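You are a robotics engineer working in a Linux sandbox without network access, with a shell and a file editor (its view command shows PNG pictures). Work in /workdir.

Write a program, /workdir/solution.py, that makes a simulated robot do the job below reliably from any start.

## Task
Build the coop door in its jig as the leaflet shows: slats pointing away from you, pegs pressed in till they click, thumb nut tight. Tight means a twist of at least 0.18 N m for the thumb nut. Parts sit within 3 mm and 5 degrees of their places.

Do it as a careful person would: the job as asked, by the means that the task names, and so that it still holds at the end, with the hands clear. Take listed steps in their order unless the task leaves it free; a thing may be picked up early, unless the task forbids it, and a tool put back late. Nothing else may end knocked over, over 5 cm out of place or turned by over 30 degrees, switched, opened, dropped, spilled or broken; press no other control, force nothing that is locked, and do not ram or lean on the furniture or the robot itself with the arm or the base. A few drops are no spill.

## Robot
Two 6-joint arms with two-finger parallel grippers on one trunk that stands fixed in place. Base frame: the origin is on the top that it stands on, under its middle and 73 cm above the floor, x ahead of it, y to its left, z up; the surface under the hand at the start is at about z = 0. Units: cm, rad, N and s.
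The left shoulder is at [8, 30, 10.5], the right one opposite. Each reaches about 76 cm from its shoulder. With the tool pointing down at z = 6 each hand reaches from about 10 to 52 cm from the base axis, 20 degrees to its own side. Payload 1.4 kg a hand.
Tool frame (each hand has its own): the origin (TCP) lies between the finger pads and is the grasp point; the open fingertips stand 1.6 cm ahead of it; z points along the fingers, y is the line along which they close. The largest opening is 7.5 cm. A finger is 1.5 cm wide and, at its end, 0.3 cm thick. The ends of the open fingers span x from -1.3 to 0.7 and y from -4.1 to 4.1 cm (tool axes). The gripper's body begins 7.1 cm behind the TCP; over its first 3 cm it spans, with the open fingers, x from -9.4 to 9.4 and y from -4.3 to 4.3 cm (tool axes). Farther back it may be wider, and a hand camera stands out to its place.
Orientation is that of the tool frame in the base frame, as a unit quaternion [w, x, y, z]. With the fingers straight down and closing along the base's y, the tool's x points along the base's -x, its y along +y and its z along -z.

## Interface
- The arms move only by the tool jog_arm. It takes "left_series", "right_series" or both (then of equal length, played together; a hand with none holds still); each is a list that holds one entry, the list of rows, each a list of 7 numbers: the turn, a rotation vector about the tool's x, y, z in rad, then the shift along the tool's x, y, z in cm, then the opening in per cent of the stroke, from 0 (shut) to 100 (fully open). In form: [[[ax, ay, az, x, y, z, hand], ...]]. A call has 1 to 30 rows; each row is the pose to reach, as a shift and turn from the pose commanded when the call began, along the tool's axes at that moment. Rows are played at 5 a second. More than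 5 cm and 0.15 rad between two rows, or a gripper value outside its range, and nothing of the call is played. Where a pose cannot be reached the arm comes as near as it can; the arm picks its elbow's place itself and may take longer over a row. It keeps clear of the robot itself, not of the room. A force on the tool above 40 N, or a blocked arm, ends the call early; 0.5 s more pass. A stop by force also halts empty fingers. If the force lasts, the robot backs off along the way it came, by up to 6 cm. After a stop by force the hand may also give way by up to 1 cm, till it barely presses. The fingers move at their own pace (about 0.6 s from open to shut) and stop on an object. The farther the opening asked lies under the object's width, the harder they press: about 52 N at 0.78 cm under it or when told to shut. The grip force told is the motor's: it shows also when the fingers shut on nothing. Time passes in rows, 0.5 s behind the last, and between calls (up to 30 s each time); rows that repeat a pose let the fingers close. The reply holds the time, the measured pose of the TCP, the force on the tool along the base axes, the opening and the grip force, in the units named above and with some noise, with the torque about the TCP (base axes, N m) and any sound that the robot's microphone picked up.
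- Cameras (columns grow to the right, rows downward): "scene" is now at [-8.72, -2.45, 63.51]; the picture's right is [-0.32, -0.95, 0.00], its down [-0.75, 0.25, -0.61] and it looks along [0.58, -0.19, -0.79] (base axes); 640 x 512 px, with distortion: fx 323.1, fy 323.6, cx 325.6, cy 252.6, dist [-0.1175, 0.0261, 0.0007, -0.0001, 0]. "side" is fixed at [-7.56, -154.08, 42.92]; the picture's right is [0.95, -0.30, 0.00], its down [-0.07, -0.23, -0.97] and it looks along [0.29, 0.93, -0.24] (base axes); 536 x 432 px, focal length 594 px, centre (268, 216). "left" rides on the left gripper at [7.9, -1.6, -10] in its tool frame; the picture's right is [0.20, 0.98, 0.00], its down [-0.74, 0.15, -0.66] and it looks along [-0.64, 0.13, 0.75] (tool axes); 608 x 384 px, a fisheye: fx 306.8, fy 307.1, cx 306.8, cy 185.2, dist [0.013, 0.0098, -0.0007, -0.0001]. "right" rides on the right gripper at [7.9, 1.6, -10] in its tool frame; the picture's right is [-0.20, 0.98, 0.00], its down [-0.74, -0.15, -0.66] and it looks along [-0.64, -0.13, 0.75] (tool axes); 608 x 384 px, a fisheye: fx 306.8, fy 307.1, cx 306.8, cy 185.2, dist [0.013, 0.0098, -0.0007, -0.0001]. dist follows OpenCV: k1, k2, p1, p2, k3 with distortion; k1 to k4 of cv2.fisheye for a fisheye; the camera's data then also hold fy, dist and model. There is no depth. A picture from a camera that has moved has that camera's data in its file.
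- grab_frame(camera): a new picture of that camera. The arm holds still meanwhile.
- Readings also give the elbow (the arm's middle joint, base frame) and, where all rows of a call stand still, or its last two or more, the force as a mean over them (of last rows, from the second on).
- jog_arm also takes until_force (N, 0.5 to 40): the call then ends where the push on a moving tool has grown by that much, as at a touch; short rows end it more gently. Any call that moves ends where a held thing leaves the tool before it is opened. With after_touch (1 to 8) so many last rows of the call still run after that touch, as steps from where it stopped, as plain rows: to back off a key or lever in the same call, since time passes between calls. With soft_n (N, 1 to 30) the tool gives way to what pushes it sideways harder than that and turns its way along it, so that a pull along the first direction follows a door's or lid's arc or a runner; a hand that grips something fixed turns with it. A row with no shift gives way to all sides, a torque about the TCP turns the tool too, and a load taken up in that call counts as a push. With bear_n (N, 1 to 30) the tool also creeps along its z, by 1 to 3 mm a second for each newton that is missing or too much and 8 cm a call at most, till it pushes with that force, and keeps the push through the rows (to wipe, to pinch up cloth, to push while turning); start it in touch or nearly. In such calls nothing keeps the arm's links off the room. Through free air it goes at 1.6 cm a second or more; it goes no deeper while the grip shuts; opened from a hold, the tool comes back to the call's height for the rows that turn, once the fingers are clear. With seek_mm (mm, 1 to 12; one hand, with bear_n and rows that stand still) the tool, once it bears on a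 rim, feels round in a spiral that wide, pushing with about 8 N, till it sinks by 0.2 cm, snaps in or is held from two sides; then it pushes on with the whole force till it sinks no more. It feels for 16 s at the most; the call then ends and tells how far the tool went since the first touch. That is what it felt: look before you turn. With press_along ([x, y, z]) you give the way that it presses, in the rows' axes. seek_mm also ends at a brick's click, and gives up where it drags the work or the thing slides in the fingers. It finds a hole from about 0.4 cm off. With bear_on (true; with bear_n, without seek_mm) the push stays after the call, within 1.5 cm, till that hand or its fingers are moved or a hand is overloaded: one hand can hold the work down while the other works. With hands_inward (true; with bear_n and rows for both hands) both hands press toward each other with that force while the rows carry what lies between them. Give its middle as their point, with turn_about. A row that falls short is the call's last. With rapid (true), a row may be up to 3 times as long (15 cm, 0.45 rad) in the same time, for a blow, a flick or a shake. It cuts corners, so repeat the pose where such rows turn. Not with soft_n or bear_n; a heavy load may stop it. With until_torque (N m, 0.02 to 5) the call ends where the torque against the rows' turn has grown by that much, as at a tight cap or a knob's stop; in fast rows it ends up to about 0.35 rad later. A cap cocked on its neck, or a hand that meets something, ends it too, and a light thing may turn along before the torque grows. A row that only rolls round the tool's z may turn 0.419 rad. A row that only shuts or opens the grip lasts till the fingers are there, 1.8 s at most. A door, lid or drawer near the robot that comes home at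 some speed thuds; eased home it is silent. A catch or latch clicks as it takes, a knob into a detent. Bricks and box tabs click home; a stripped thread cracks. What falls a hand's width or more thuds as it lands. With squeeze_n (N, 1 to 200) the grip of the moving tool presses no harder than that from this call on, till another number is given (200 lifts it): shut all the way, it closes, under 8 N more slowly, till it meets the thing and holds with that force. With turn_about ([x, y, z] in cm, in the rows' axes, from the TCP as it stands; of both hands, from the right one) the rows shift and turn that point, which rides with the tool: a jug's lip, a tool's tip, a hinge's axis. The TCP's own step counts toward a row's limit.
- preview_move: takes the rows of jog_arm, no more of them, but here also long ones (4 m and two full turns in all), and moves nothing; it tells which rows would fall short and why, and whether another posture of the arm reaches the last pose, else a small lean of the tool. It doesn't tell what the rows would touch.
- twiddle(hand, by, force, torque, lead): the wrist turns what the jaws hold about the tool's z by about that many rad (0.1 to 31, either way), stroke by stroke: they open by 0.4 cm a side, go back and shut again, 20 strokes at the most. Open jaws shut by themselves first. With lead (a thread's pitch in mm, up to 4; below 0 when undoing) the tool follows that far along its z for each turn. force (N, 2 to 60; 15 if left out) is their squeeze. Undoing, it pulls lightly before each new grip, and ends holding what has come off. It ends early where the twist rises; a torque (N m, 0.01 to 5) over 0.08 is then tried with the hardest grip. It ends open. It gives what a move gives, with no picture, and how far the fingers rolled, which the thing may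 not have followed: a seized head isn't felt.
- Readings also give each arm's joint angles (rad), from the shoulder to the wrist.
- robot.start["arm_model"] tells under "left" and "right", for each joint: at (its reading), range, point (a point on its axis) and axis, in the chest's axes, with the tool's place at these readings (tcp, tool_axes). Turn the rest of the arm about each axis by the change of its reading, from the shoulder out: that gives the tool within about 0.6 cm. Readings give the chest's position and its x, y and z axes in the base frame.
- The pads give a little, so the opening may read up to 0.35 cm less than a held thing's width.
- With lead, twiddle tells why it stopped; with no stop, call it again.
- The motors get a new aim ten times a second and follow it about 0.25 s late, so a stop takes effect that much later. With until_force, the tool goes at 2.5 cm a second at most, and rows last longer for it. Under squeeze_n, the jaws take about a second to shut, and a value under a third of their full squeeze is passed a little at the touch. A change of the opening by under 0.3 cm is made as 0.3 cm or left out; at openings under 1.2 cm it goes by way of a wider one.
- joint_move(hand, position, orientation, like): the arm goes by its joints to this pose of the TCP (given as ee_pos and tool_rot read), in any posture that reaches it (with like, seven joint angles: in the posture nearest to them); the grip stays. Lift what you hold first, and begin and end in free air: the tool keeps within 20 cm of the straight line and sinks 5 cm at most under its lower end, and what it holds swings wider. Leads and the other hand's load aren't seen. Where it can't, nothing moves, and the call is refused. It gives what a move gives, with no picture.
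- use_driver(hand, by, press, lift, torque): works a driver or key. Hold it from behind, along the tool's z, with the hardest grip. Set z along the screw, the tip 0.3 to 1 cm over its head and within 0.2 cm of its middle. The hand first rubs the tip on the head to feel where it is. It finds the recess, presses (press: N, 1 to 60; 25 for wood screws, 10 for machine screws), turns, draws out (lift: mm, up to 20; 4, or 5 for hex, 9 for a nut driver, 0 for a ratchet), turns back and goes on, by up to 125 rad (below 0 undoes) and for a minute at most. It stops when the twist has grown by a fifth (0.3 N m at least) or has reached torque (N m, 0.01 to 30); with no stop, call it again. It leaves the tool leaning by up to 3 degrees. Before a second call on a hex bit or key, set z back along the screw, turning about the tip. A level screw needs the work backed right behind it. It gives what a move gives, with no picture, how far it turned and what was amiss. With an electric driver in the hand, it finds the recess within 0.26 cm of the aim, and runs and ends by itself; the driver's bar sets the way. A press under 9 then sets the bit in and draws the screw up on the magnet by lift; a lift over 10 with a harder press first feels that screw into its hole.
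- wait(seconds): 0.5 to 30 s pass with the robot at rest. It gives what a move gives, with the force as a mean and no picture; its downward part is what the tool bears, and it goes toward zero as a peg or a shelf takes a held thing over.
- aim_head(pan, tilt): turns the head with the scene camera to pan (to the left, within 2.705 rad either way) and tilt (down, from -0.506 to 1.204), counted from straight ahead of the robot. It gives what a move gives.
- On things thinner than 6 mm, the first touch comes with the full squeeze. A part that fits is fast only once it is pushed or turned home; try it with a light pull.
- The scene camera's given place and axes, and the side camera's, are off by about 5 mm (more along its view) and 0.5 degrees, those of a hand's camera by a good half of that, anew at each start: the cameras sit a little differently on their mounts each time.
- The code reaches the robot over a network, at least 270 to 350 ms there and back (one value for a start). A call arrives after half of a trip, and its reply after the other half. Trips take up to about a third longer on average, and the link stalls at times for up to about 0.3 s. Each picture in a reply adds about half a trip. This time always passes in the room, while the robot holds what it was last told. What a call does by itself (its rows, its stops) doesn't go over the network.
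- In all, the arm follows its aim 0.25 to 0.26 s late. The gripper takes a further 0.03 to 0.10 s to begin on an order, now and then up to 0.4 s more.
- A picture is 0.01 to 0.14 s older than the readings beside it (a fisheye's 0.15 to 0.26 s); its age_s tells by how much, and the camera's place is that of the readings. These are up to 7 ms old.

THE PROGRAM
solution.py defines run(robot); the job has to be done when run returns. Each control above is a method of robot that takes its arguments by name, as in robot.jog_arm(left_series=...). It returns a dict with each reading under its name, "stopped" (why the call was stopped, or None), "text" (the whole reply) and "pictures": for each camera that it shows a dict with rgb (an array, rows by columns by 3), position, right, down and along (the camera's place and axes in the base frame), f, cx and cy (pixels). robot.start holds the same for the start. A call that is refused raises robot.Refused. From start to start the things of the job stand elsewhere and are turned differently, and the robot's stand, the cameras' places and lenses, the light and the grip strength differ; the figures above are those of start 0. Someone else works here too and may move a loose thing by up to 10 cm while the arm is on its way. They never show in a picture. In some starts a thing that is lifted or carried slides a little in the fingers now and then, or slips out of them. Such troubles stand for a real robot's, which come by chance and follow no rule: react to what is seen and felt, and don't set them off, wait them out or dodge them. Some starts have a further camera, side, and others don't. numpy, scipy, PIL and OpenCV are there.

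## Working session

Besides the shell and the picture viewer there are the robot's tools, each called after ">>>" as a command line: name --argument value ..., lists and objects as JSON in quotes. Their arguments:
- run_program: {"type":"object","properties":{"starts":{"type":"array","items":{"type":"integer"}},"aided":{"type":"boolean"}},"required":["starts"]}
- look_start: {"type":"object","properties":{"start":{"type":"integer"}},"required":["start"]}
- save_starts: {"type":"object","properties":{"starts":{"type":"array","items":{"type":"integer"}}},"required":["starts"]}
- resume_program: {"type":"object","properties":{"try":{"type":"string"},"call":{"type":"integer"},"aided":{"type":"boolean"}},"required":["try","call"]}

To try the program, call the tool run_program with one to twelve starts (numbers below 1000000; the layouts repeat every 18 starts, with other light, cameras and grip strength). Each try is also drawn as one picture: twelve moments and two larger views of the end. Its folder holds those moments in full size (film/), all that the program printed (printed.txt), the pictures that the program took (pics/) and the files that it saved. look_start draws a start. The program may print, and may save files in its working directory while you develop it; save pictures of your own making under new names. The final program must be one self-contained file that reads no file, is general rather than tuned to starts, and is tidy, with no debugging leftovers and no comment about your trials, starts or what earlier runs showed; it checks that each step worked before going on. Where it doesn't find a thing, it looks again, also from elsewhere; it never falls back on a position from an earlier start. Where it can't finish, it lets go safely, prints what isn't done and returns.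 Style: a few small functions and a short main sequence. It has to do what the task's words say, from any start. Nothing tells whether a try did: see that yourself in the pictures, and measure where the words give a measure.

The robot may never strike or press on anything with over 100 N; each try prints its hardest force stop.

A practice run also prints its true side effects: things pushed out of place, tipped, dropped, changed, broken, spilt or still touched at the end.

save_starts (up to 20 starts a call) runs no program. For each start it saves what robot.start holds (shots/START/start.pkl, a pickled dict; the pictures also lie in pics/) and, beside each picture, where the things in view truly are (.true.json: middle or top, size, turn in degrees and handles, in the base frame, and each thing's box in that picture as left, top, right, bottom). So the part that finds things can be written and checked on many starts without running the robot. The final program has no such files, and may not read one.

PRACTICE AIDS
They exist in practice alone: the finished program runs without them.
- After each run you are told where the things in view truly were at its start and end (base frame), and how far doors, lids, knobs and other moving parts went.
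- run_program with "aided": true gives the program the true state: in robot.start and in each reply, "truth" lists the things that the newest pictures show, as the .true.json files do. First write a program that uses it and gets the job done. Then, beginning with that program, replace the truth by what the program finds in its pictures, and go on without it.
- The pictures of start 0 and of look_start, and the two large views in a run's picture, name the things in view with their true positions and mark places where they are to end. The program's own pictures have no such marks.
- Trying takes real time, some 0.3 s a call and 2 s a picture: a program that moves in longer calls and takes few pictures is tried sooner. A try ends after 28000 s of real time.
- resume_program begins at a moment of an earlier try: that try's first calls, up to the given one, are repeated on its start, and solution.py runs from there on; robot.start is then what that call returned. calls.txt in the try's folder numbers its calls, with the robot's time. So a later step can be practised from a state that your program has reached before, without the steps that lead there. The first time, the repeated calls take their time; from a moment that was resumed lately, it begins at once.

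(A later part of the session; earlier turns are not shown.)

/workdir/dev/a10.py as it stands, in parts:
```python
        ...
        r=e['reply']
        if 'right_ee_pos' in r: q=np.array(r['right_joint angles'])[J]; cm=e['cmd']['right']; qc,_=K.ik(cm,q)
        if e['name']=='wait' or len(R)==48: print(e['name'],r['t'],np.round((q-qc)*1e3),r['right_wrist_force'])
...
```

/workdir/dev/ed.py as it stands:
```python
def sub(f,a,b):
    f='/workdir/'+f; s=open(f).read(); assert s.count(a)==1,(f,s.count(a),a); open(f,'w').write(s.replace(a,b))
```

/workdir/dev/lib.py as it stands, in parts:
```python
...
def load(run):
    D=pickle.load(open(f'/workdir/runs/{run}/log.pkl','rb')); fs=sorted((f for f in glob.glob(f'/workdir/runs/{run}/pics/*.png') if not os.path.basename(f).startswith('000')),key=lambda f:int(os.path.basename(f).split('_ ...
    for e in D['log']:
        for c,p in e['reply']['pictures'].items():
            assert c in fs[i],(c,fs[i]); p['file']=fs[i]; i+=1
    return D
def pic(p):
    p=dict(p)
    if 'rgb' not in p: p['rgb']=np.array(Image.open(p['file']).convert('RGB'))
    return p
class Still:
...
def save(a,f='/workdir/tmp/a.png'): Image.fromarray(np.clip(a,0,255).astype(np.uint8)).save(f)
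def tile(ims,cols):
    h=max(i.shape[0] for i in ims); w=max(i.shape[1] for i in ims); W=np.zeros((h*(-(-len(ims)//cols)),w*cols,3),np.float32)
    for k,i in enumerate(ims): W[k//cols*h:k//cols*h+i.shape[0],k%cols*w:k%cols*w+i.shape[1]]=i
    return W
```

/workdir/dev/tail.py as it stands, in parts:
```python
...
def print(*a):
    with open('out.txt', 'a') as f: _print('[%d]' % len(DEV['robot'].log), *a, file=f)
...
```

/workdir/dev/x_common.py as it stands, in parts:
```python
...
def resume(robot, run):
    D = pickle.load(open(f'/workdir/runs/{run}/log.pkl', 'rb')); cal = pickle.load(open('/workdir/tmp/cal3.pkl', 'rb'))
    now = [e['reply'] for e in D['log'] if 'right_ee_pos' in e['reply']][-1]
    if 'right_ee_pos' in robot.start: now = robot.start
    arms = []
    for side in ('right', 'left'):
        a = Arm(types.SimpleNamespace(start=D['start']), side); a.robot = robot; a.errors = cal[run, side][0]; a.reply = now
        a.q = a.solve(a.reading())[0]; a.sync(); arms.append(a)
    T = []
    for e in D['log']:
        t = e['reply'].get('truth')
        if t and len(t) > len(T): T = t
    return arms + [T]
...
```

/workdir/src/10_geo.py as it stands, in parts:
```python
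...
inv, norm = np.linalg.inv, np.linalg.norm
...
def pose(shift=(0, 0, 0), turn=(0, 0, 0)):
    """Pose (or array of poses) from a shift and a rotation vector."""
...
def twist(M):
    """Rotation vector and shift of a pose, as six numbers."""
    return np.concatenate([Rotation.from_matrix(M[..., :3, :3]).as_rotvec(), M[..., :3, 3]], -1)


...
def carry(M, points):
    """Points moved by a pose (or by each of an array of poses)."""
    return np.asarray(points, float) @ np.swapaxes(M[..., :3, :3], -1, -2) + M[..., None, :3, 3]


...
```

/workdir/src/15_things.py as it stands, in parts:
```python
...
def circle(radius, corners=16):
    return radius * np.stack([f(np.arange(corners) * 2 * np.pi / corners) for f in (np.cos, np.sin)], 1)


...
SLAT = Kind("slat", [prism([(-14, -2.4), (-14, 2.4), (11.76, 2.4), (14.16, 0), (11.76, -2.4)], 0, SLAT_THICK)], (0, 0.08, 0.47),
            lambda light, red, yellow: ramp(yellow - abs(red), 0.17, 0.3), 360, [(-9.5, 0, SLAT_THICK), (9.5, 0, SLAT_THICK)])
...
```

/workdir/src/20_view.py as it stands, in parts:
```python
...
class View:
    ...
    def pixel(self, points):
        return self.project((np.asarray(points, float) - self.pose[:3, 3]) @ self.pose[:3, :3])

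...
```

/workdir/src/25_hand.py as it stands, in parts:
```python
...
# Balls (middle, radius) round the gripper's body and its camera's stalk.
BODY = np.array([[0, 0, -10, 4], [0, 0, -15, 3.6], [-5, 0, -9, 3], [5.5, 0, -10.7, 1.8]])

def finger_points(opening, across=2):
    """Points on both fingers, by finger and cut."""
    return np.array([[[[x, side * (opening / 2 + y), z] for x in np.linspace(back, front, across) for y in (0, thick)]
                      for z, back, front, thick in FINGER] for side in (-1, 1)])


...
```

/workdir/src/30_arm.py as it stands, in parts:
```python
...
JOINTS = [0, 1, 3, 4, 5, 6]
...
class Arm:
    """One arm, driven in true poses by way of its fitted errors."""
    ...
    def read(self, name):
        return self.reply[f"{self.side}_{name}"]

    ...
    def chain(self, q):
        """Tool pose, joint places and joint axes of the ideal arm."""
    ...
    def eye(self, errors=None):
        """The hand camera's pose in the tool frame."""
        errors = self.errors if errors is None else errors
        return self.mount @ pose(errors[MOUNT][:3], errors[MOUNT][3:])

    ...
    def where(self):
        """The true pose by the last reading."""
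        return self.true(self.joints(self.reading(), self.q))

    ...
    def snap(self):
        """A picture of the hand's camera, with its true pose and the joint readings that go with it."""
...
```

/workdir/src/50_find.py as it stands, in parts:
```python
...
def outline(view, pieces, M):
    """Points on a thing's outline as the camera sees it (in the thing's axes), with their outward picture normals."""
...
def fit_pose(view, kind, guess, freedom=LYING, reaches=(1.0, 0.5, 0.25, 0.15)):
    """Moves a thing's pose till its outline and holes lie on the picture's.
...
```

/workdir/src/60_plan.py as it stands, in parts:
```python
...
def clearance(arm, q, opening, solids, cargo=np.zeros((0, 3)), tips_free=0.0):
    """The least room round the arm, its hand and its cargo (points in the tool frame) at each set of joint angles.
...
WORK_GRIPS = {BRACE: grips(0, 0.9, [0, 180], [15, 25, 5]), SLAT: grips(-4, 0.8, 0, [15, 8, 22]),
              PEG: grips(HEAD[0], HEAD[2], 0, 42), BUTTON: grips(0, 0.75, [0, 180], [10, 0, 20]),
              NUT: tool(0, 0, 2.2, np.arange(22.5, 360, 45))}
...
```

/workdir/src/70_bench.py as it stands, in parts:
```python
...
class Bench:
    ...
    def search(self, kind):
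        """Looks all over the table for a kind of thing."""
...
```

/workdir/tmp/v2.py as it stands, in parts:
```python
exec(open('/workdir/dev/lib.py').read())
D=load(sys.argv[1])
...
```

View /workdir/tmp/a.png

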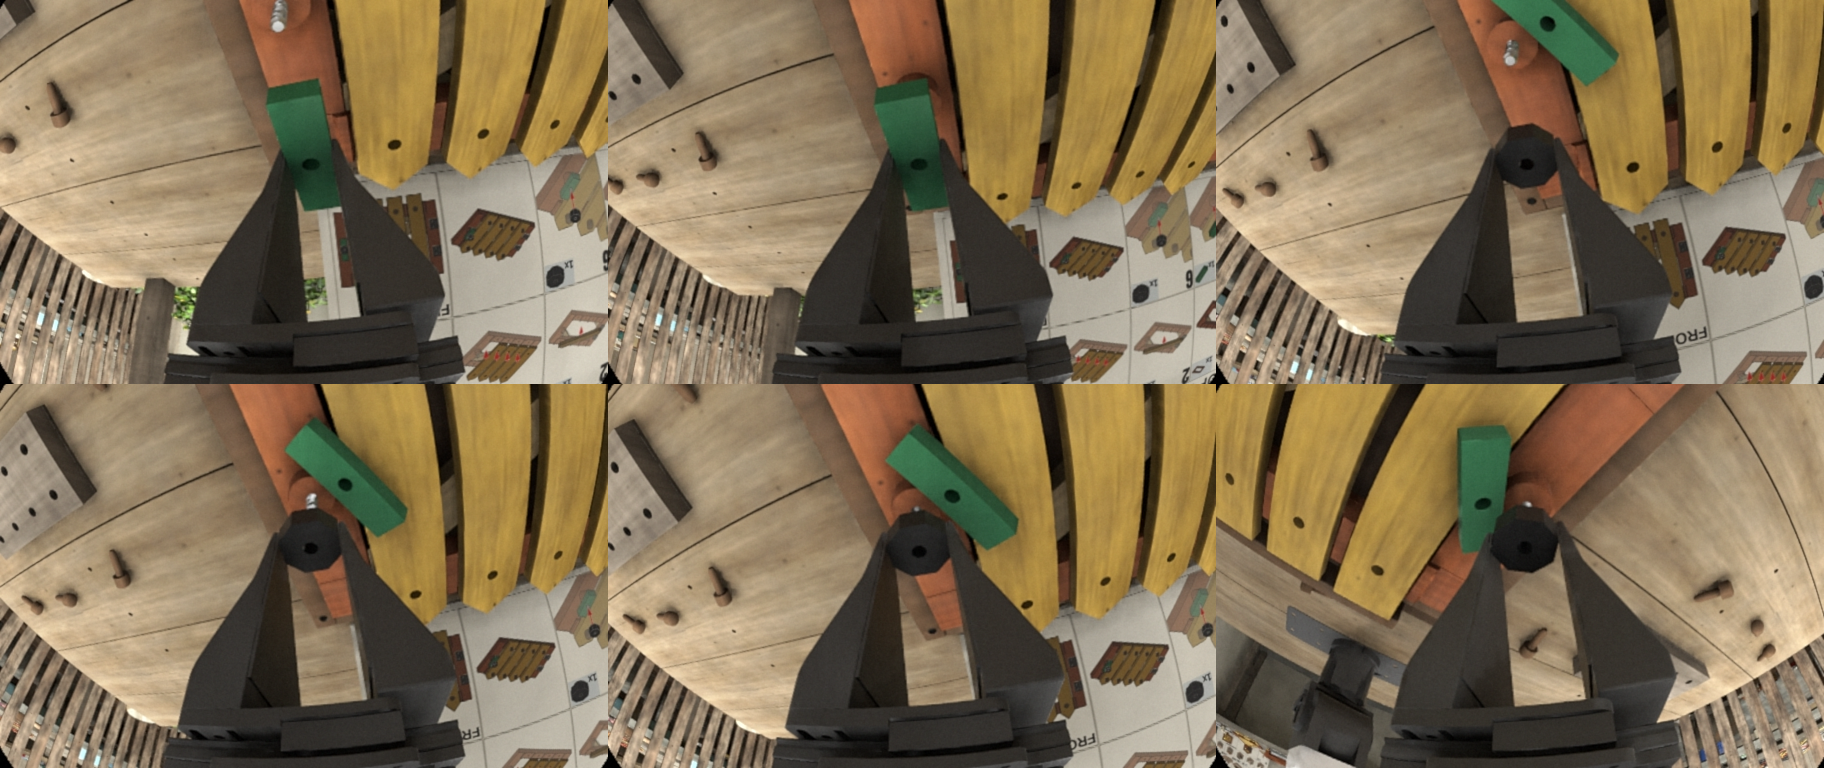

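```bash
cd /workdir && python3 - <<'E'
exec(open('/workdir/dev/lib.py').read())
D=load('014_start17')
for i in (293,295,297,299,301):
    r=D['log'][i-1]['reply']; print(i,r['t'],r['right_joint angles'],r.get("right joints allow a turn about the tool's z of"),r['right_ee_pos'])
arm=Arm(Still(D['start']),'right'); print(arm.limits)
import re
bad=[];good=[]
for q,t in D['extra']['probe']:
    m=re.search(r'row 3: ([^;]*); short by ([\d.]+) cm',t)
    (bad if m and 'body' in m.group(1) else good).append((q,float(m.group(2)) if m else 0))
print(len(bad),len(good)); print(set(re.sub(r'[-\d.]+','#',t)[:150] for q,t in D['extra']['probe']))
for name,L in(('bad',bad),('good',good)):
    q=np.array([a for a,b in L]); M=arm.chain(q)[0]
    P=carry(M,np.r_[finger_points(7.5,3).reshape(-1,3),BODY[:,:3],[[7.9,1.6,-10]]])
    dp=norm(P[...,:2],axis=2).min(1); df=norm(P[...,:2]-[6,-30],axis=2).min(1); dx=np.where((P[...,1]>-30),P[...,0],99).min(1)
    if name=='bad':
        for k in np.argsort(-df)[:25]: print(M[k,:3,3],'pole %.1f foot %.1f minx %.1f'%(dp[k],df[k],dx[k]),L[k][1],q[k])
    else: print(np.sort(dp)[:12],np.sort(df)[:12],np.sort(dx)[:12])
E
```

```text
293 995.0 [-0.108, 0.34, 0.0, 1.527, 1.292, 1.559, 0.026] [2.094, -2.094] [37.01, -33.03, 10.02]
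295 1014.2 [-0.129, 0.342, 0.0, 1.578, 1.237, 1.529, 0.028] [2.094, -2.094] [37.01, -33.22, 8.68]
297 1043.7 [-0.25, 0.099, 0.0, 1.885, 1.187, 1.545, 2.046] None [36.87, -33.39, 8.43]
299 1067.6 [-0.271, 0.098, 0.0, 1.895, 1.19, 1.536, 2.042] None [36.51, -33.76, 8.26]
301 1068.9 [-0.276, 0.093, 0.0, 1.902, 1.206, 1.569, 2.047] None [35.73, -34.31, 8.04]
[[-2.58 -1.54  0.03 -1.54  0.03 -2.06]
 [ 3.02  2.06  3.05  1.54  3.11  2.06]]
62 188
{'right hand would fall short: row # (row #: joint # at its end (# is at the shoulder); short by # cm and # rad; another posture of the arm reaches the ', 'every row is in reach', "right hand would fall short: row #, # (row #: the arm would meet the robot's body; short by # cm and # rad; no clear posture reaches the last pose fro", 'right hand would fall short: row # (row #: joint # at its end (# is at the shoulder); short by # cm and # rad; no clear posture reaches the last pose ', "right hand would fall short: row # (row #: the arm would meet the robot's body; short by # cm and # rad; no clear posture reaches the last pose from h"}
[ 4.17 -6.57  2.22] pole 0.5 foot 17.4 minx -1.3 1.6 [ 1.45 -0.03  2.28  0.96  1.04 -1.71]
[ -0.98 -10.93   9.41] pole 0.9 foot 16.3 minx -4.9 0.9 [1.59 0.11 1.96 1.37 1.32 0.62]
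[ 4.45 -9.36  5.31] pole 3.1 foot 14.5 minx -5.2 2.3 [ 1.86 -0.17  2.27  1.05  1.59 -1.26]
[  1.18 -46.12   3.56] pole 39.9 foot 9.4 minx 99.0 0.4 [-1.19 -0.27  2.57  0.98  1.98 -1.27]
[ 20.79 -18.88   2.33] pole 21.9 foot 8.7 minx 13.9 0.6 [ 0.63 -0.32  2.49  0.75  1.47 -0.33]
[  1.94 -42.68   2.73] pole 37.2 foot 8.2 minx 99.0 1.1 [-1.64 -0.08  2.38  1.07  1.67 -0.37]
[  1.76 -47.81   3.83] pole 37.2 foot 7.9 minx 99.0 4.1 [-1.81 -0.44  2.5   0.78  1.48 -0.3 ]
[  2.39 -16.68   2.61] pole 7.0 foot 6.9 minx -7.4 3.0 [ 1.82 -0.55  2.6   0.91  1.4  -0.64]
[  3.27 -39.68   6.69] pole 36.9 foot 6.8 minx 99.0 3.5 [-1.61 -0.05  2.28  1.34  1.66 -0.18]
[ 11.24 -18.77   2.34] pole 14.0 foot 6.7 minx 3.6 3.3 [ 1.04 -0.67  2.66  0.95  1.31 -0.8 ]
[  5.57 -19.81   7.  ] pole 7.8 foot 6.7 minx -6.9 2.2 [ 2.   -0.17  2.33  1.33  1.7  -0.41]
[  6.17 -42.49   7.29] pole 36.5 foot 6.4 minx 99.0 0.4 [-1.6  -0.61  2.44  1.19  1.75  0.92]
[  8.57 -17.47   4.22] pole 14.6 foot 6.4 minx 5.2 3.8 [ 0.68 -0.47  2.59  1.13  1.31  1.18]
[  8.04 -18.25   2.97] pole 12.1 foot 6.2 minx -0.9 4.6 [ 1.39 -0.63  2.62  0.99  1.4  -0.68]
[  5.71 -12.29   8.04] pole 7.1 foot 6.1 minx -1.1 5.3 [ 1.51 -0.65  2.46  0.89  1.43 -0.22]
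[  4.14 -40.49   2.62] pole 34.5 foot 6.1 minx 99.0 6.0 [-1.8  -0.68  2.65  1.02  1.69  0.64]
[  6.41 -20.82   2.01] pole 14.7 foot 5.8 minx 0.4 3.6 [ 1.14 -0.41  2.61  1.05  1.49  0.5 ]
[  3.16 -39.81   4.35] pole 30.2 foot 5.5 minx 99.0 7.1 [-1.8  -0.74  2.6   1.11  1.44 -0.66]
[  5.98 -40.37   5.97] pole 34.5 foot 5.5 minx 99.0 2.6 [-1.46 -0.85  2.57  1.16  1.8   0.69]
[  6.81 -18.49   7.09] pole 13.0 foot 5.3 minx -3.2 1.0 [ 1.58 -0.59  2.43  1.38  1.88  1.82]
[ 16.17 -33.62   2.54] pole 32.4 foot 5.2 minx 15.3 3.5 [-0.22 -0.15  2.44  1.08  1.6  -0.18]
[ 16.03 -24.28   6.35] pole 19.3 foot 5.2 minx 9.8 0.6 [ 0.53 -0.64  2.48  1.21  1.35 -1.07]
[  9.47 -21.42   9.59] pole 11.1 foot 5.1 minx -2.5 0.7 [ 1.74 -0.36  2.33  1.44  1.72 -0.58]
[  5.41 -41.57   6.63] pole 34.4 foot 5.1 minx 99.0 0.4 [-1.36 -0.97  2.6   1.11  1.91  0.64]
[ 15.26 -29.4    5.51] pole 25.0 foot 5.1 minx 11.2 1.3 [-0.21 -0.59  2.51  1.21  1.58  0.64]
[3.   3.78 4.32 4.45 4.82 4.82 5.22 6.27 6.29 6.52 6.52 6.59] [1.56 2.34 4.13 4.16 4.4  4.53 4.55 4.55 4.87 5.2  5.45 5.45] [-11.6   -5.86  -5.38  -3.79  -3.55  -3.14  -2.56  -2.48  -2.32  -1.39  -1.24  -0.4 ]
```

```bash
cd /workdir && cat > tmp/k1.py <<'E'
exec(open('/workdir/dev/lib.py').read())
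D=load('014_start17'); b=Bench(Still(D['start'])); arm=b.right
print(arm.points, arm.axes, arm.home)
import re
Q=[];S=[]
for q,t in D['extra']['probe']:
    m=re.search(r'row 3: ([^;]*); short by ([\d.]+) cm',t)
    if m and 'body' not in m.group(1): continue
    Q.append(q); S.append(float(m.group(2)) if m else 0)
Q=np.array(Q);S=np.array(S); M,pl,_=arm.chain(Q)
c=clearance(arm,Q,7.5,b.fixed,tips_free=5)
def seg(P,a,b):
    t=np.clip(((P-a[:,None])*(b-a)[:,None]).sum(2)/((b-a)**2).sum(1)[:,None],0,1); return norm(P-a[:,None]-t[...,None]*(b-a)[:,None],axis=2)
balls=np.r_[np.c_[finger_points(7.5,3).reshape(-1,3),np.zeros(108)],BODY,[[8.5,1.6,-10.7,1.9]]]
P=np.concatenate([carry(M,balls[:,:3]),pl[:,3:5]],1); R=np.r_[balls[:,3],3.8,3.8]
du=(seg(P,pl[:,1],pl[:,2])-R); 
for k in np.argsort(c):
    if (S[k]>0 and c[k]>-0.5) or (S[k]==0 and (c[k]<1.5 or Q[k,2]>2.35)): print('BAD' if S[k] else '   ',S[k],'clear %.1f upper %.1f'%(c[k],du[k].min()),du[k].argmin(),Q[k],M[k,:3,3])
E
python3 tmp/k1.py | cut -c1-130 | head -90
```

```text
Traceback (most recent call last):
  File "/workdir/tmp/k1.py", line 2, in <module>
    D=load('014_start17'); b=Bench(Still(D['start'])); arm=b.right
                             ~~~~~^^^^^^^^^^^^^^^^^^^
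  File "/workdir/src/70_bench.py", line 25, in __init__
    self.right, self.left = self.arms = Arm(robot, "right"), Arm(robot, "left")
                                                             ~~~^^^^^^^^^^^^^^^
  File "/workdir/src/30_arm.py", line 23, in __init__
    self.lens = View(robot.start["pictures"][side])
                     ~~~~~~~~~~~~~~~~~~~~~~~^^^^^^
KeyError: 'left'
```

```bash
cd /workdir && sed -i "s/b=Bench(Still(D\['start'\]))/b=Bench(Still(load('012_start17')['start']))/" tmp/k1.py && python3 tmp/k1.py | cut -c1-130 | head -90
```

```text
[[  6.   -30.     6.41]
 [  6.41 -31.96  10.5 ]
 [  7.95 -39.39  35.79]
 [ 13.08 -64.05  37.18]
 [ 13.89 -67.96  29.81]
 [ 13.09 -64.12  26.26]] [[ 0.    0.    1.  ]
 [ 0.98  0.2   0.  ]
 [ 0.98  0.2   0.  ]
 [ 0.98  0.2   0.  ]
 [-0.2   0.98 -0.01]
 [-0.   -0.01 -1.  ]] [[ -1.     0.01  -0.     8.68]
 [  0.01   1.    -0.01 -64.16]
 [  0.    -0.01  -1.    13.16]
 [  0.     0.     0.     1.  ]]
    0.0 clear -5.1 upper -1.0 111 [ 0.4  -0.82  2.7   0.95  1.54 -0.02] [ 15.96 -25.33   2.59]
    0.0 clear -4.0 upper 0.0 108 [-0.02 -1.14  2.69  1.15  1.36 -0.38] [ 14.98 -28.23   4.53]
    0.0 clear -2.3 upper 1.2 108 [ 1.42 -0.9   2.68  1.13  1.36 -0.63] [  6.31 -21.22   3.45]
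    0.0 clear -1.1 upper 8.6 112 [ 1.63 -0.24  2.44  0.89  1.49 -0.76] [  6.73 -12.75   2.22]
    0.0 clear -0.9 upper 3.9 73 [ 0.03 -0.55  2.38  1.46  1.75 -1.  ] [ 13.93 -36.35  10.09]
    0.0 clear -0.8 upper 4.9 95 [ 0.27 -0.84  2.47  1.28  1.16 -0.97] [ 15.1  -24.1    8.64]
    0.0 clear -0.6 upper 4.6 112 [-0.56 -0.72  2.43  1.07  1.7   0.31] [ 17.72 -38.22   8.96]
    0.0 clear -0.5 upper 10.8 43 [ 1.19 -0.22  2.35  1.07  1.7   1.87] [ 11.58 -10.58   3.91]
    0.0 clear -0.4 upper 4.6 111 [-0.53 -0.64  2.49  1.21  1.62  0.45] [ 14.76 -33.73   6.31]
    0.0 clear -0.4 upper 5.8 41 [-1.59 -0.86  2.45  1.24  1.92  0.82] [  3.13 -40.99   9.2 ]
BAD 0.6 clear -0.3 upper 3.7 101 [ 0.53 -0.64  2.48  1.21  1.35 -1.07] [ 16.03 -24.28   6.35]
    0.0 clear -0.3 upper 4.9 83 [ 0.23 -0.8   2.41  1.32  1.3  -0.83] [ 15.33 -26.45   9.55]
BAD 4.6 clear -0.3 upper 4.0 112 [ 1.39 -0.63  2.62  0.99  1.4  -0.68] [  8.04 -18.25   2.97]
BAD 1.3 clear -0.3 upper 3.4 47 [-0.21 -0.59  2.51  1.21  1.58  0.64] [ 15.26 -29.4    5.51]
BAD 3.6 clear -0.3 upper 4.1 108 [ 1.14 -0.41  2.61  1.05  1.49  0.5 ] [  6.41 -20.82   2.01]
    0.0 clear -0.1 upper 13.7 47 [ 1.2  -0.14  2.15  1.22  1.33  1.23] [ 5.74 -8.77  9.38]
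    0.0 clear -0.1 upper 5.4 89 [-0.38 -0.56  2.36  1.35  1.56 -1.21] [ 15.09 -37.87   8.96]
BAD 4.1 clear -0.0 upper 3.5 112 [-1.81 -0.44  2.5   0.78  1.48 -0.3 ] [  1.76 -47.81   3.83]
    0.0 clear -0.0 upper 4.1 112 [-0.33 -0.41  2.53  0.91  1.6   0.27] [ 19.3  -33.81   2.63]
BAD 3.8 clear 0.0 upper 4.5 51 [ 0.68 -0.47  2.59  1.13  1.31  1.18] [  8.57 -17.47   4.22]
    0.0 clear 0.0 upper 5.1 112 [ 1.45 -0.54  2.4   0.98  1.6   0.18] [  7.67 -13.31   7.81]
    0.0 clear 0.0 upper 4.7 39 [ 0.49 -0.56  2.4   1.38  1.38  1.2 ] [ 11.15 -19.2    9.31]
    0.0 clear 0.0 upper 6.2 112 [ 1.65  0.02  2.07  1.39  1.55 -0.02] [  4.56 -15.24   8.69]
    0.0 clear 0.1 upper 5.2 112 [-0.31 -0.4   2.33  1.    1.49 -0.32] [ 22.82 -35.41   7.46]
BAD 3.3 clear 0.1 upper 4.6 108 [ 1.04 -0.67  2.66  0.95  1.31 -0.8 ] [ 11.24 -18.77   2.34]
    0.0 clear 0.2 upper 12.8 47 [ 1.31 -0.17  2.21  1.08  1.59  0.99] [ 7.91 -9.48  6.7 ]
    0.0 clear 0.2 upper 4.0 101 [ 0.92 -0.6   2.49  1.18  1.36 -1.11] [ 13.64 -20.58   5.85]
    0.0 clear 0.3 upper 3.3 112 [-0.51 -0.44  2.45  1.22  1.55  0.21] [ 14.3  -33.22   5.8 ]
BAD 0.4 clear 0.3 upper 3.9 112 [ 1.12 -0.59  2.42  1.32  1.54  0.25] [  8.06 -22.09   7.93]
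BAD 4.6 clear 0.4 upper 2.9 112 [-1.67 -0.67  2.45  1.25  1.53 -0.46] [  3.92 -39.31   7.54]
BAD 1.1 clear 0.5 upper 4.6 112 [-1.64 -0.08  2.38  1.07  1.67 -0.37] [  1.94 -42.68   2.73]
BAD 0.7 clear 0.5 upper 3.5 71 [ 1.74 -0.36  2.33  1.44  1.72 -0.58] [  9.47 -21.42   9.59]
    0.0 clear 0.5 upper 4.4 87 [ 0.58 -0.5   2.42  1.36  1.77 -1.07] [ 17.47 -30.86   8.41]
BAD 2.6 clear 0.5 upper 3.2 101 [-1.15 -0.64  2.51  1.23  1.43 -1.26] [  8.89 -40.84   5.6 ]
BAD 1.0 clear 0.6 upper 4.2 33 [ 1.58 -0.59  2.43  1.38  1.88  1.82] [  6.81 -18.49   7.09]
    0.0 clear 0.8 upper 4.2 112 [ 0.53 -0.49  2.3   1.4   1.57 -0.43] [ 14.95 -26.84  10.15]
    0.0 clear 0.9 upper 9.9 112 [ 1.41  0.03  1.96  1.3   1.6  -0.42] [ 11.59 -10.51   9.48]
    0.0 clear 0.9 upper 5.0 112 [ 1.61 -0.55  2.33  1.1   1.57  0.14] [  4.91 -14.53   9.48]
    0.0 clear 0.9 upper 5.3 112 [ 1.64 -0.61  2.37  0.91  1.34 -0.37] [  2.36 -10.91  10.27]
    0.0 clear 0.9 upper 4.9 105 [ 0.73 -0.41  2.57  1.14  1.87 -1.13] [ 19.06 -30.11   4.53]
    0.0 clear 0.9 upper 12.5 35 [ 1.58 -0.16  2.1   1.27  1.49  0.63] [  1.95 -12.3    9.84]
    0.0 clear 0.9 upper 4.6 112 [ 0.89 -0.49  2.4   1.26  1.54  0.26] [ 10.86 -21.37   7.58]
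    0.0 clear 0.9 upper 4.5 35 [-0.12 -0.58  2.39  1.32  1.63  1.14] [ 17.48 -28.34   8.26]
    0.0 clear 1.0 upper 6.8 112 [-0.83  0.1   2.32  1.12  1.78 -0.47] [ 10.48 -42.95   2.49]
BAD 0.6 clear 1.1 upper 4.3 112 [ 0.63 -0.32  2.49  0.75  1.47 -0.33] [ 20.79 -18.88   2.33]
    0.0 clear 1.1 upper 5.2 101 [-0.58 -0.42  2.41  1.21  1.62 -0.86] [ 13.56 -39.94   6.47]
    0.0 clear 1.2 upper 4.5 112 [ 0.64 -0.5   2.57  0.89  1.38 -0.66] [ 17.64 -20.84   2.78]
    0.0 clear 1.2 upper 5.2 105 [ 0.93 -0.5   2.61  1.05  1.52 -1.63] [ 16.81 -21.41   1.98]
BAD 2.8 clear 1.2 upper 1.4 112 [-0.35 -0.12  2.38  1.33  1.64 -0.15] [ 12.34 -34.18   6.  ]
    0.0 clear 1.2 upper 5.7 27 [ 1.32 -0.59  2.32  1.42  1.82  1.6 ] [  8.9  -18.16   9.77]
    0.0 clear 1.3 upper 5.1 35 [ 1.63 -0.58  2.36  1.32  1.62  1.09] [  2.19 -18.45   9.01]
    0.0 clear 1.3 upper 6.1 35 [ 0.83 -0.76  2.39  1.26  1.76  0.68] [ 13.95 -21.94   9.84]
    0.0 clear 1.4 upper 5.4 112 [ 0.5  -0.4   2.49  0.64  1.51 -0.09] [ 24.44 -19.06   3.98]
    0.0 clear 1.5 upper 4.8 45 [ 0.3  -0.56  2.46  1.27  1.61  1.73] [ 17.4  -22.7    6.42]
BAD 0.4 clear 1.7 upper 5.1 47 [-1.6  -0.61  2.44  1.19  1.75  0.92] [  6.17 -42.49   7.29]
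    0.0 clear 1.8 upper 5.8 112 [ 0.73 -0.28  2.35  0.99  1.5  -0.44] [ 19.03 -19.31   4.94]
BAD 2.2 clear 1.8 upper 4.6 112 [ 2.   -0.17  2.33  1.33  1.7  -0.41] [  5.57 -19.81   7.  ]
    0.0 clear 2.1 upper 7.1 112 [-1.72 -0.5   2.53  0.89  1.32 -0.85] [  4.37 -46.29   3.79]
    0.0 clear 2.4 upper 6.2 47 [-1.09 -0.51  2.44  1.15  1.86  1.32] [ 12.15 -43.21   6.08]
    0.0 clear 2.6 upper 7.0 112 [ 0.9  -0.34  2.49  0.98  1.53 -0.74] [ 16.45 -20.53   2.81]
    0.0 clear 2.6 upper 6.3 107 [-0.07 -0.45  2.51  1.01  1.44 -0.9 ] [ 19.91 -32.3    3.55]
    0.0 clear 2.6 upper 8.8 111 [ 0.12 -0.56  2.35  1.07  1.76  0.59] [ 22.17 -28.72   9.07]
    0.0 clear 2.7 upper 6.0 101 [ 1.29 -0.5   2.45  1.15  1.36 -1.27] [ 10.55 -16.54   5.72]
    0.0 clear 2.7 upper 8.7 53 [-1.43 -0.36  2.49  1.01  1.89  1.55] [  7.19 -46.63   2.67]
    0.0 clear 2.7 upper 7.2 112 [-1.98 -0.41  2.47  0.68  1.34 -0.51] [ -1.18 -50.7    4.9 ]
    0.0 clear 2.8 upper 9.7 53 [-1.63 -0.09  2.46  0.94  1.26  1.07] [ 13.9  -45.65   2.1 ]
    0.0 clear 2.8 upper 7.7 112 [ 1.35 -0.38  2.47  0.86  1.35 -0.78] [  9.32 -12.39   3.47]
    0.0 clear 2.9 upper 6.4 99 [-0.47 -0.42  2.4   1.29  1.3  -1.99] [ 19.26 -36.13   5.78]
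BAD 0.4 clear 3.0 upper 7.9 105 [-1.19 -0.27  2.57  0.98  1.98 -1.27] [  1.18 -46.12   3.56]
    0.0 clear 3.0 upper 6.9 107 [ 0.84 -0.53  2.52  0.99  1.23 -1.05] [ 14.81 -17.23   4.46]
    0.0 clear 3.0 upper 9.6 53 [ 0.71 -0.24  2.48  0.97  1.36  1.28] [ 13.09 -14.02   3.01]
    0.0 clear 3.0 upper 9.3 105 [-2.07 -0.3   2.46  1.05  1.1  -1.75] [  1.12 -46.62   2.89]
BAD 3.5 clear 3.2 upper 3.1 112 [-1.61 -0.05  2.28  1.34  1.66 -0.18] [  3.27 -39.68   6.69]
    0.0 clear 3.3 upper 6.2 53 [-0.29 -0.45  2.49  1.05  1.7   1.02] [ 20.12 -32.48   4.21]
    0.0 clear 3.4 upper 6.9 45 [ 1.01 -0.37  2.38  1.34  1.12  1.13] [  2.75 -14.9   10.24]
    0.0 clear 3.4 upper 7.6 51 [-1.09 -0.4   2.54  1.    1.5   1.7 ] [ 18.31 -41.71   2.94]
```

```bash
cd /workdir
cat > tmp/h1.py <<'E'
exec(open('/workdir/dev/lib.py').read())
CASES=[('012_start2',c) for c in (114,131,162)]+[('012_start17',c) for c in (109,143,177,208)]+[('012_start16',119)]
def getview(run,call,base=None):
    D=load(run); D0=load(base) if base else D
    arm=Arm(Still(D0['start']),'right'); S=D0['extra']['states'][78]['arms'][0]; arm.errors=S['errors']; arm.tone=S['tone']
    arm.reply=D['log'][call-2]['reply']; arm.q=np.array(arm.read('joint angles'))[JOINTS]
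    class R: 
        def grab_frame(s,camera): return dict(pictures={camera:pic(D['log'][call-1]['reply']['pictures'][camera])})
    arm.robot=R(); view=Bench.snap(None,arm); return arm,view,view.pose@inv(arm.eye())
def draw(view,kind,M,im,col):
    p,_=outline(view,kind.pieces,M)
    for u,v in view.pixel(carry(M,np.r_[p,kind.holes])): cv2.circle(im,(int(u*16),int(v*16)),20,col,-1,shift=4)
if __name__=='__main__':
  ims=[]
  for run,call in CASES:
    arm,view,hand=getview(run,call)
    G=[hand@inv(g) for g in WORK_GRIPS[SLAT]]; G=min(G,key=lambda M:abs(M[2,0]))
    M,shown,agreed=fit_pose(view,SLAT,G,np.array([1.5,.1,.3,0,.08,.01]))
    print(run,call,shown,agreed,twist(inv(G)@M)*[57.3,57.3,57.3,1,1,1])
    im=view.rgb.copy(); draw(view,SLAT,G,im,(0,0,255)); draw(view,SLAT,M,im,(255,0,0)); ims.append(im[:310,80:560])
  save(tile(ims,3))
E
python3 tmp/h1.py
```

```text
012_start2 114 0.6454545454545455 0.65 [ 0.   -0.14 -0.17  0.03 -0.05  0.17]
012_start2 131 0.5094339622641509 0.7592592592592593 [-0.    1.56 -0.54 -5.87 -0.02  0.35]
012_start2 162 0.6132075471698113 0.5384615384615384 [-0.    3.15 -0.92 -0.82  0.08  0.77]
012_start17 109 0.6272727272727273 0.31666666666666665 [ 0.   -0.12  0.24  0.04  0.02  0.08]
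012_start17 143 0.660377358490566 0.4857142857142857 [ 0.    0.81 -0.23 -0.21  0.02  0.24]
012_start17 177 0.6545454545454545 0.8194444444444444 [ 0.    2.16  0.24  0.66 -0.02  0.23]
012_start17 208 0.6509433962264151 0.7681159420289855 [-0.    0.43 -0.2  -0.12  0.01  0.1 ]
012_start16 119 0.6272727272727273 0.65 [ 0.    0.3  -0.52 -0.09 -0.04 -0.13]
```

View /workdir/tmp/a.png

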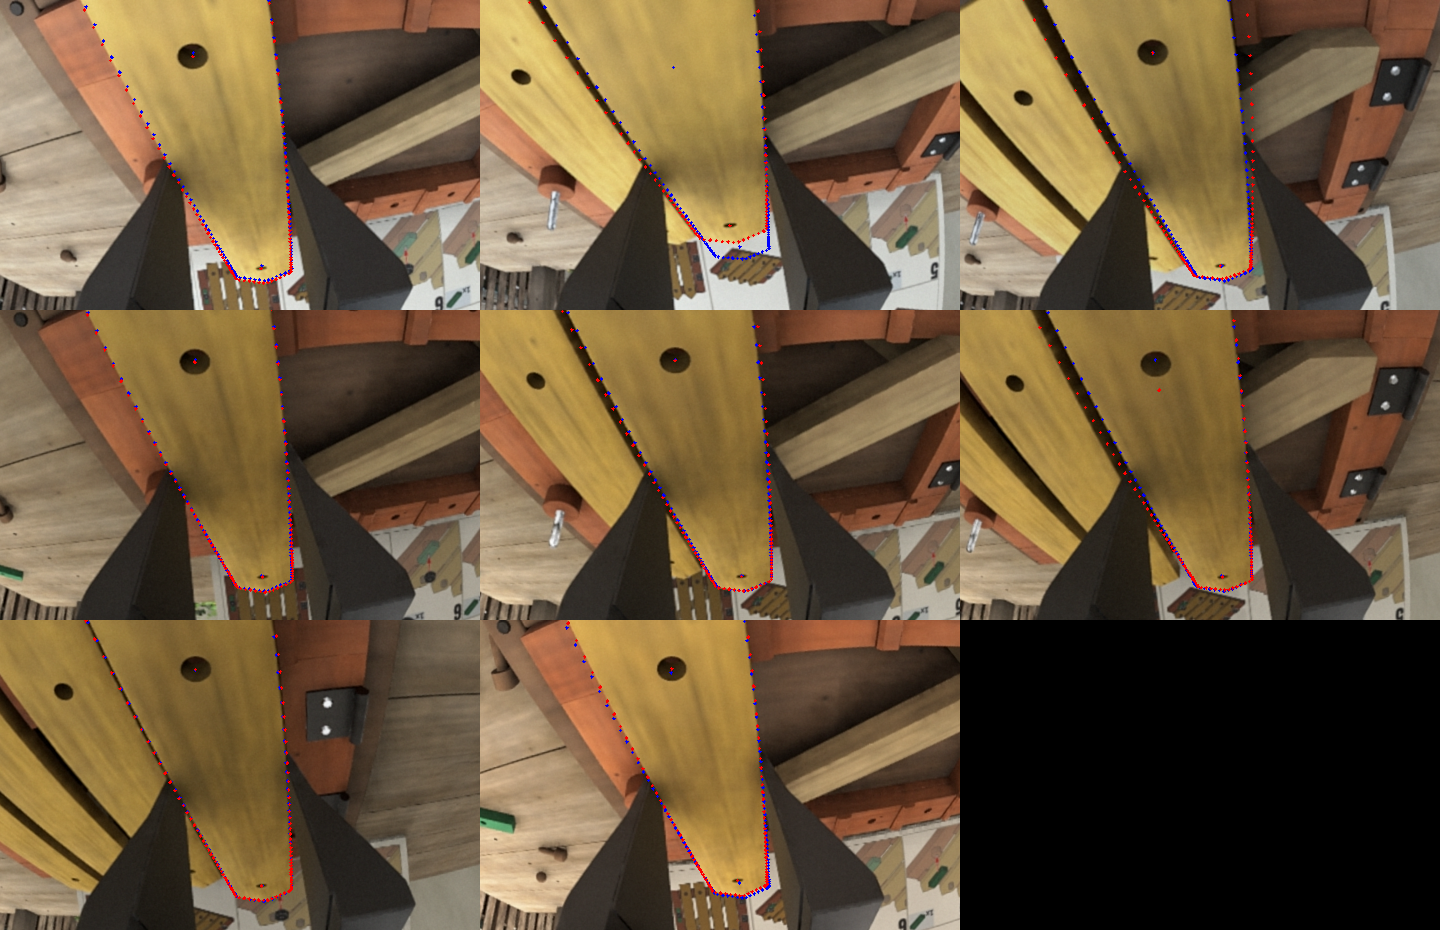

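```bash
cd /workdir && python3 - <<'E'
exec(open('/workdir/dev/lib.py').read())
D=load('013_start17')
def rd(i):
    r=D['log'][i-1]['reply']; return pose(r['right_ee_pos'],Rotation.from_quat(np.roll(r['right_tool_rot'],-1)).as_rotvec())
def last(i):
    x=D['log'][i-1]['args']['right_series'][0][-1]; return pose(x[3:6],x[:3])
for a,b in ((91,92),(92,94),(94,96),(96,97)): print(a,b,(rd(a)@last(b)-rd(b))[:3,3])
E
python3 - <<'E'
exec(open('/workdir/dev/ed.py').read())
sub('src/25_hand.py','''BODY = np.array([[0, 0, -10, 4], [0, 0, -15, 3.6], [-5, 0, -9, 3], [5.5, 0, -10.7, 1.8]])''','''BODY = np.array([[-4.4, 0, -10.5, 4.5], [-4.4, 0, -15, 3.8], [-0.5, 0, -9.5, 3], [-7, 0, -9, 3], [4, 0, -10.7, 1.8]])''')
E
cd /workdir; sed -i 's/^    if (S\[k\]>0 and.*/    if S[k]>0 and c[k]>-0.5: print(S[k],"clear %.1f upper %.1f"%(c[k],du[k].min()),Q[k])/; s/^print(arm.points.*//' tmp/k1.py; echo "for m in (3,4,4.5,5,5.5,6): ok=(c>0)&(du.min(1)>m); print(m,(ok&(S>0)).sum(),(ok&(S==0)).sum(),(S==0).sum())" >> tmp/k1.py; python3 tmp/k1.py
```

```text
91 92 [ 0.16 -0.11 -2.27]
92 94 [ 0.03 -0.07  0.12]
94 96 [ 0.25  0.04 -0.14]
96 97 [-0.28 -0.01  0.13]
0.3 clear -0.4 upper 3.9 [ 1.57 -0.94  2.48  1.28  1.66  0.34]
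0.6 clear -0.3 upper 3.7 [ 0.53 -0.64  2.48  1.21  1.35 -1.07]
4.6 clear -0.3 upper 4.0 [ 1.39 -0.63  2.62  0.99  1.4  -0.68]
1.3 clear -0.3 upper 3.4 [-0.21 -0.59  2.51  1.21  1.58  0.64]
3.6 clear -0.3 upper 4.5 [ 1.14 -0.41  2.61  1.05  1.49  0.5 ]
6.0 clear -0.1 upper 4.2 [-1.8  -0.68  2.65  1.02  1.69  0.64]
4.1 clear -0.0 upper 3.5 [-1.81 -0.44  2.5   0.78  1.48 -0.3 ]
3.8 clear 0.0 upper 4.5 [ 0.68 -0.47  2.59  1.13  1.31  1.18]
3.3 clear 0.3 upper 4.7 [ 1.04 -0.67  2.66  0.95  1.31 -0.8 ]
0.4 clear 0.3 upper 3.9 [ 1.12 -0.59  2.42  1.32  1.54  0.25]
4.6 clear 0.4 upper 2.9 [-1.67 -0.67  2.45  1.25  1.53 -0.46]
1.1 clear 0.5 upper 4.6 [-1.64 -0.08  2.38  1.07  1.67 -0.37]
0.7 clear 0.5 upper 3.5 [ 1.74 -0.36  2.33  1.44  1.72 -0.58]
2.6 clear 0.5 upper 3.2 [-1.15 -0.64  2.51  1.23  1.43 -1.26]
1.0 clear 0.6 upper 4.2 [ 1.58 -0.59  2.43  1.38  1.88  1.82]
0.6 clear 1.1 upper 4.3 [ 0.63 -0.32  2.49  0.75  1.47 -0.33]
2.8 clear 1.2 upper 1.4 [-0.35 -0.12  2.38  1.33  1.64 -0.15]
0.4 clear 1.7 upper 5.1 [-1.6  -0.61  2.44  1.19  1.75  0.92]
2.2 clear 1.8 upper 4.6 [ 2.   -0.17  2.33  1.33  1.7  -0.41]
0.4 clear 3.0 upper 7.9 [-1.19 -0.27  2.57  0.98  1.98 -1.27]
3.5 clear 3.2 upper 3.1 [-1.61 -0.05  2.28  1.34  1.66 -0.18]
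3 12 168 183
4 8 166 183
4.5 5 162 183
5 2 153 183
5.5 1 145 183
6 1 138 183
```

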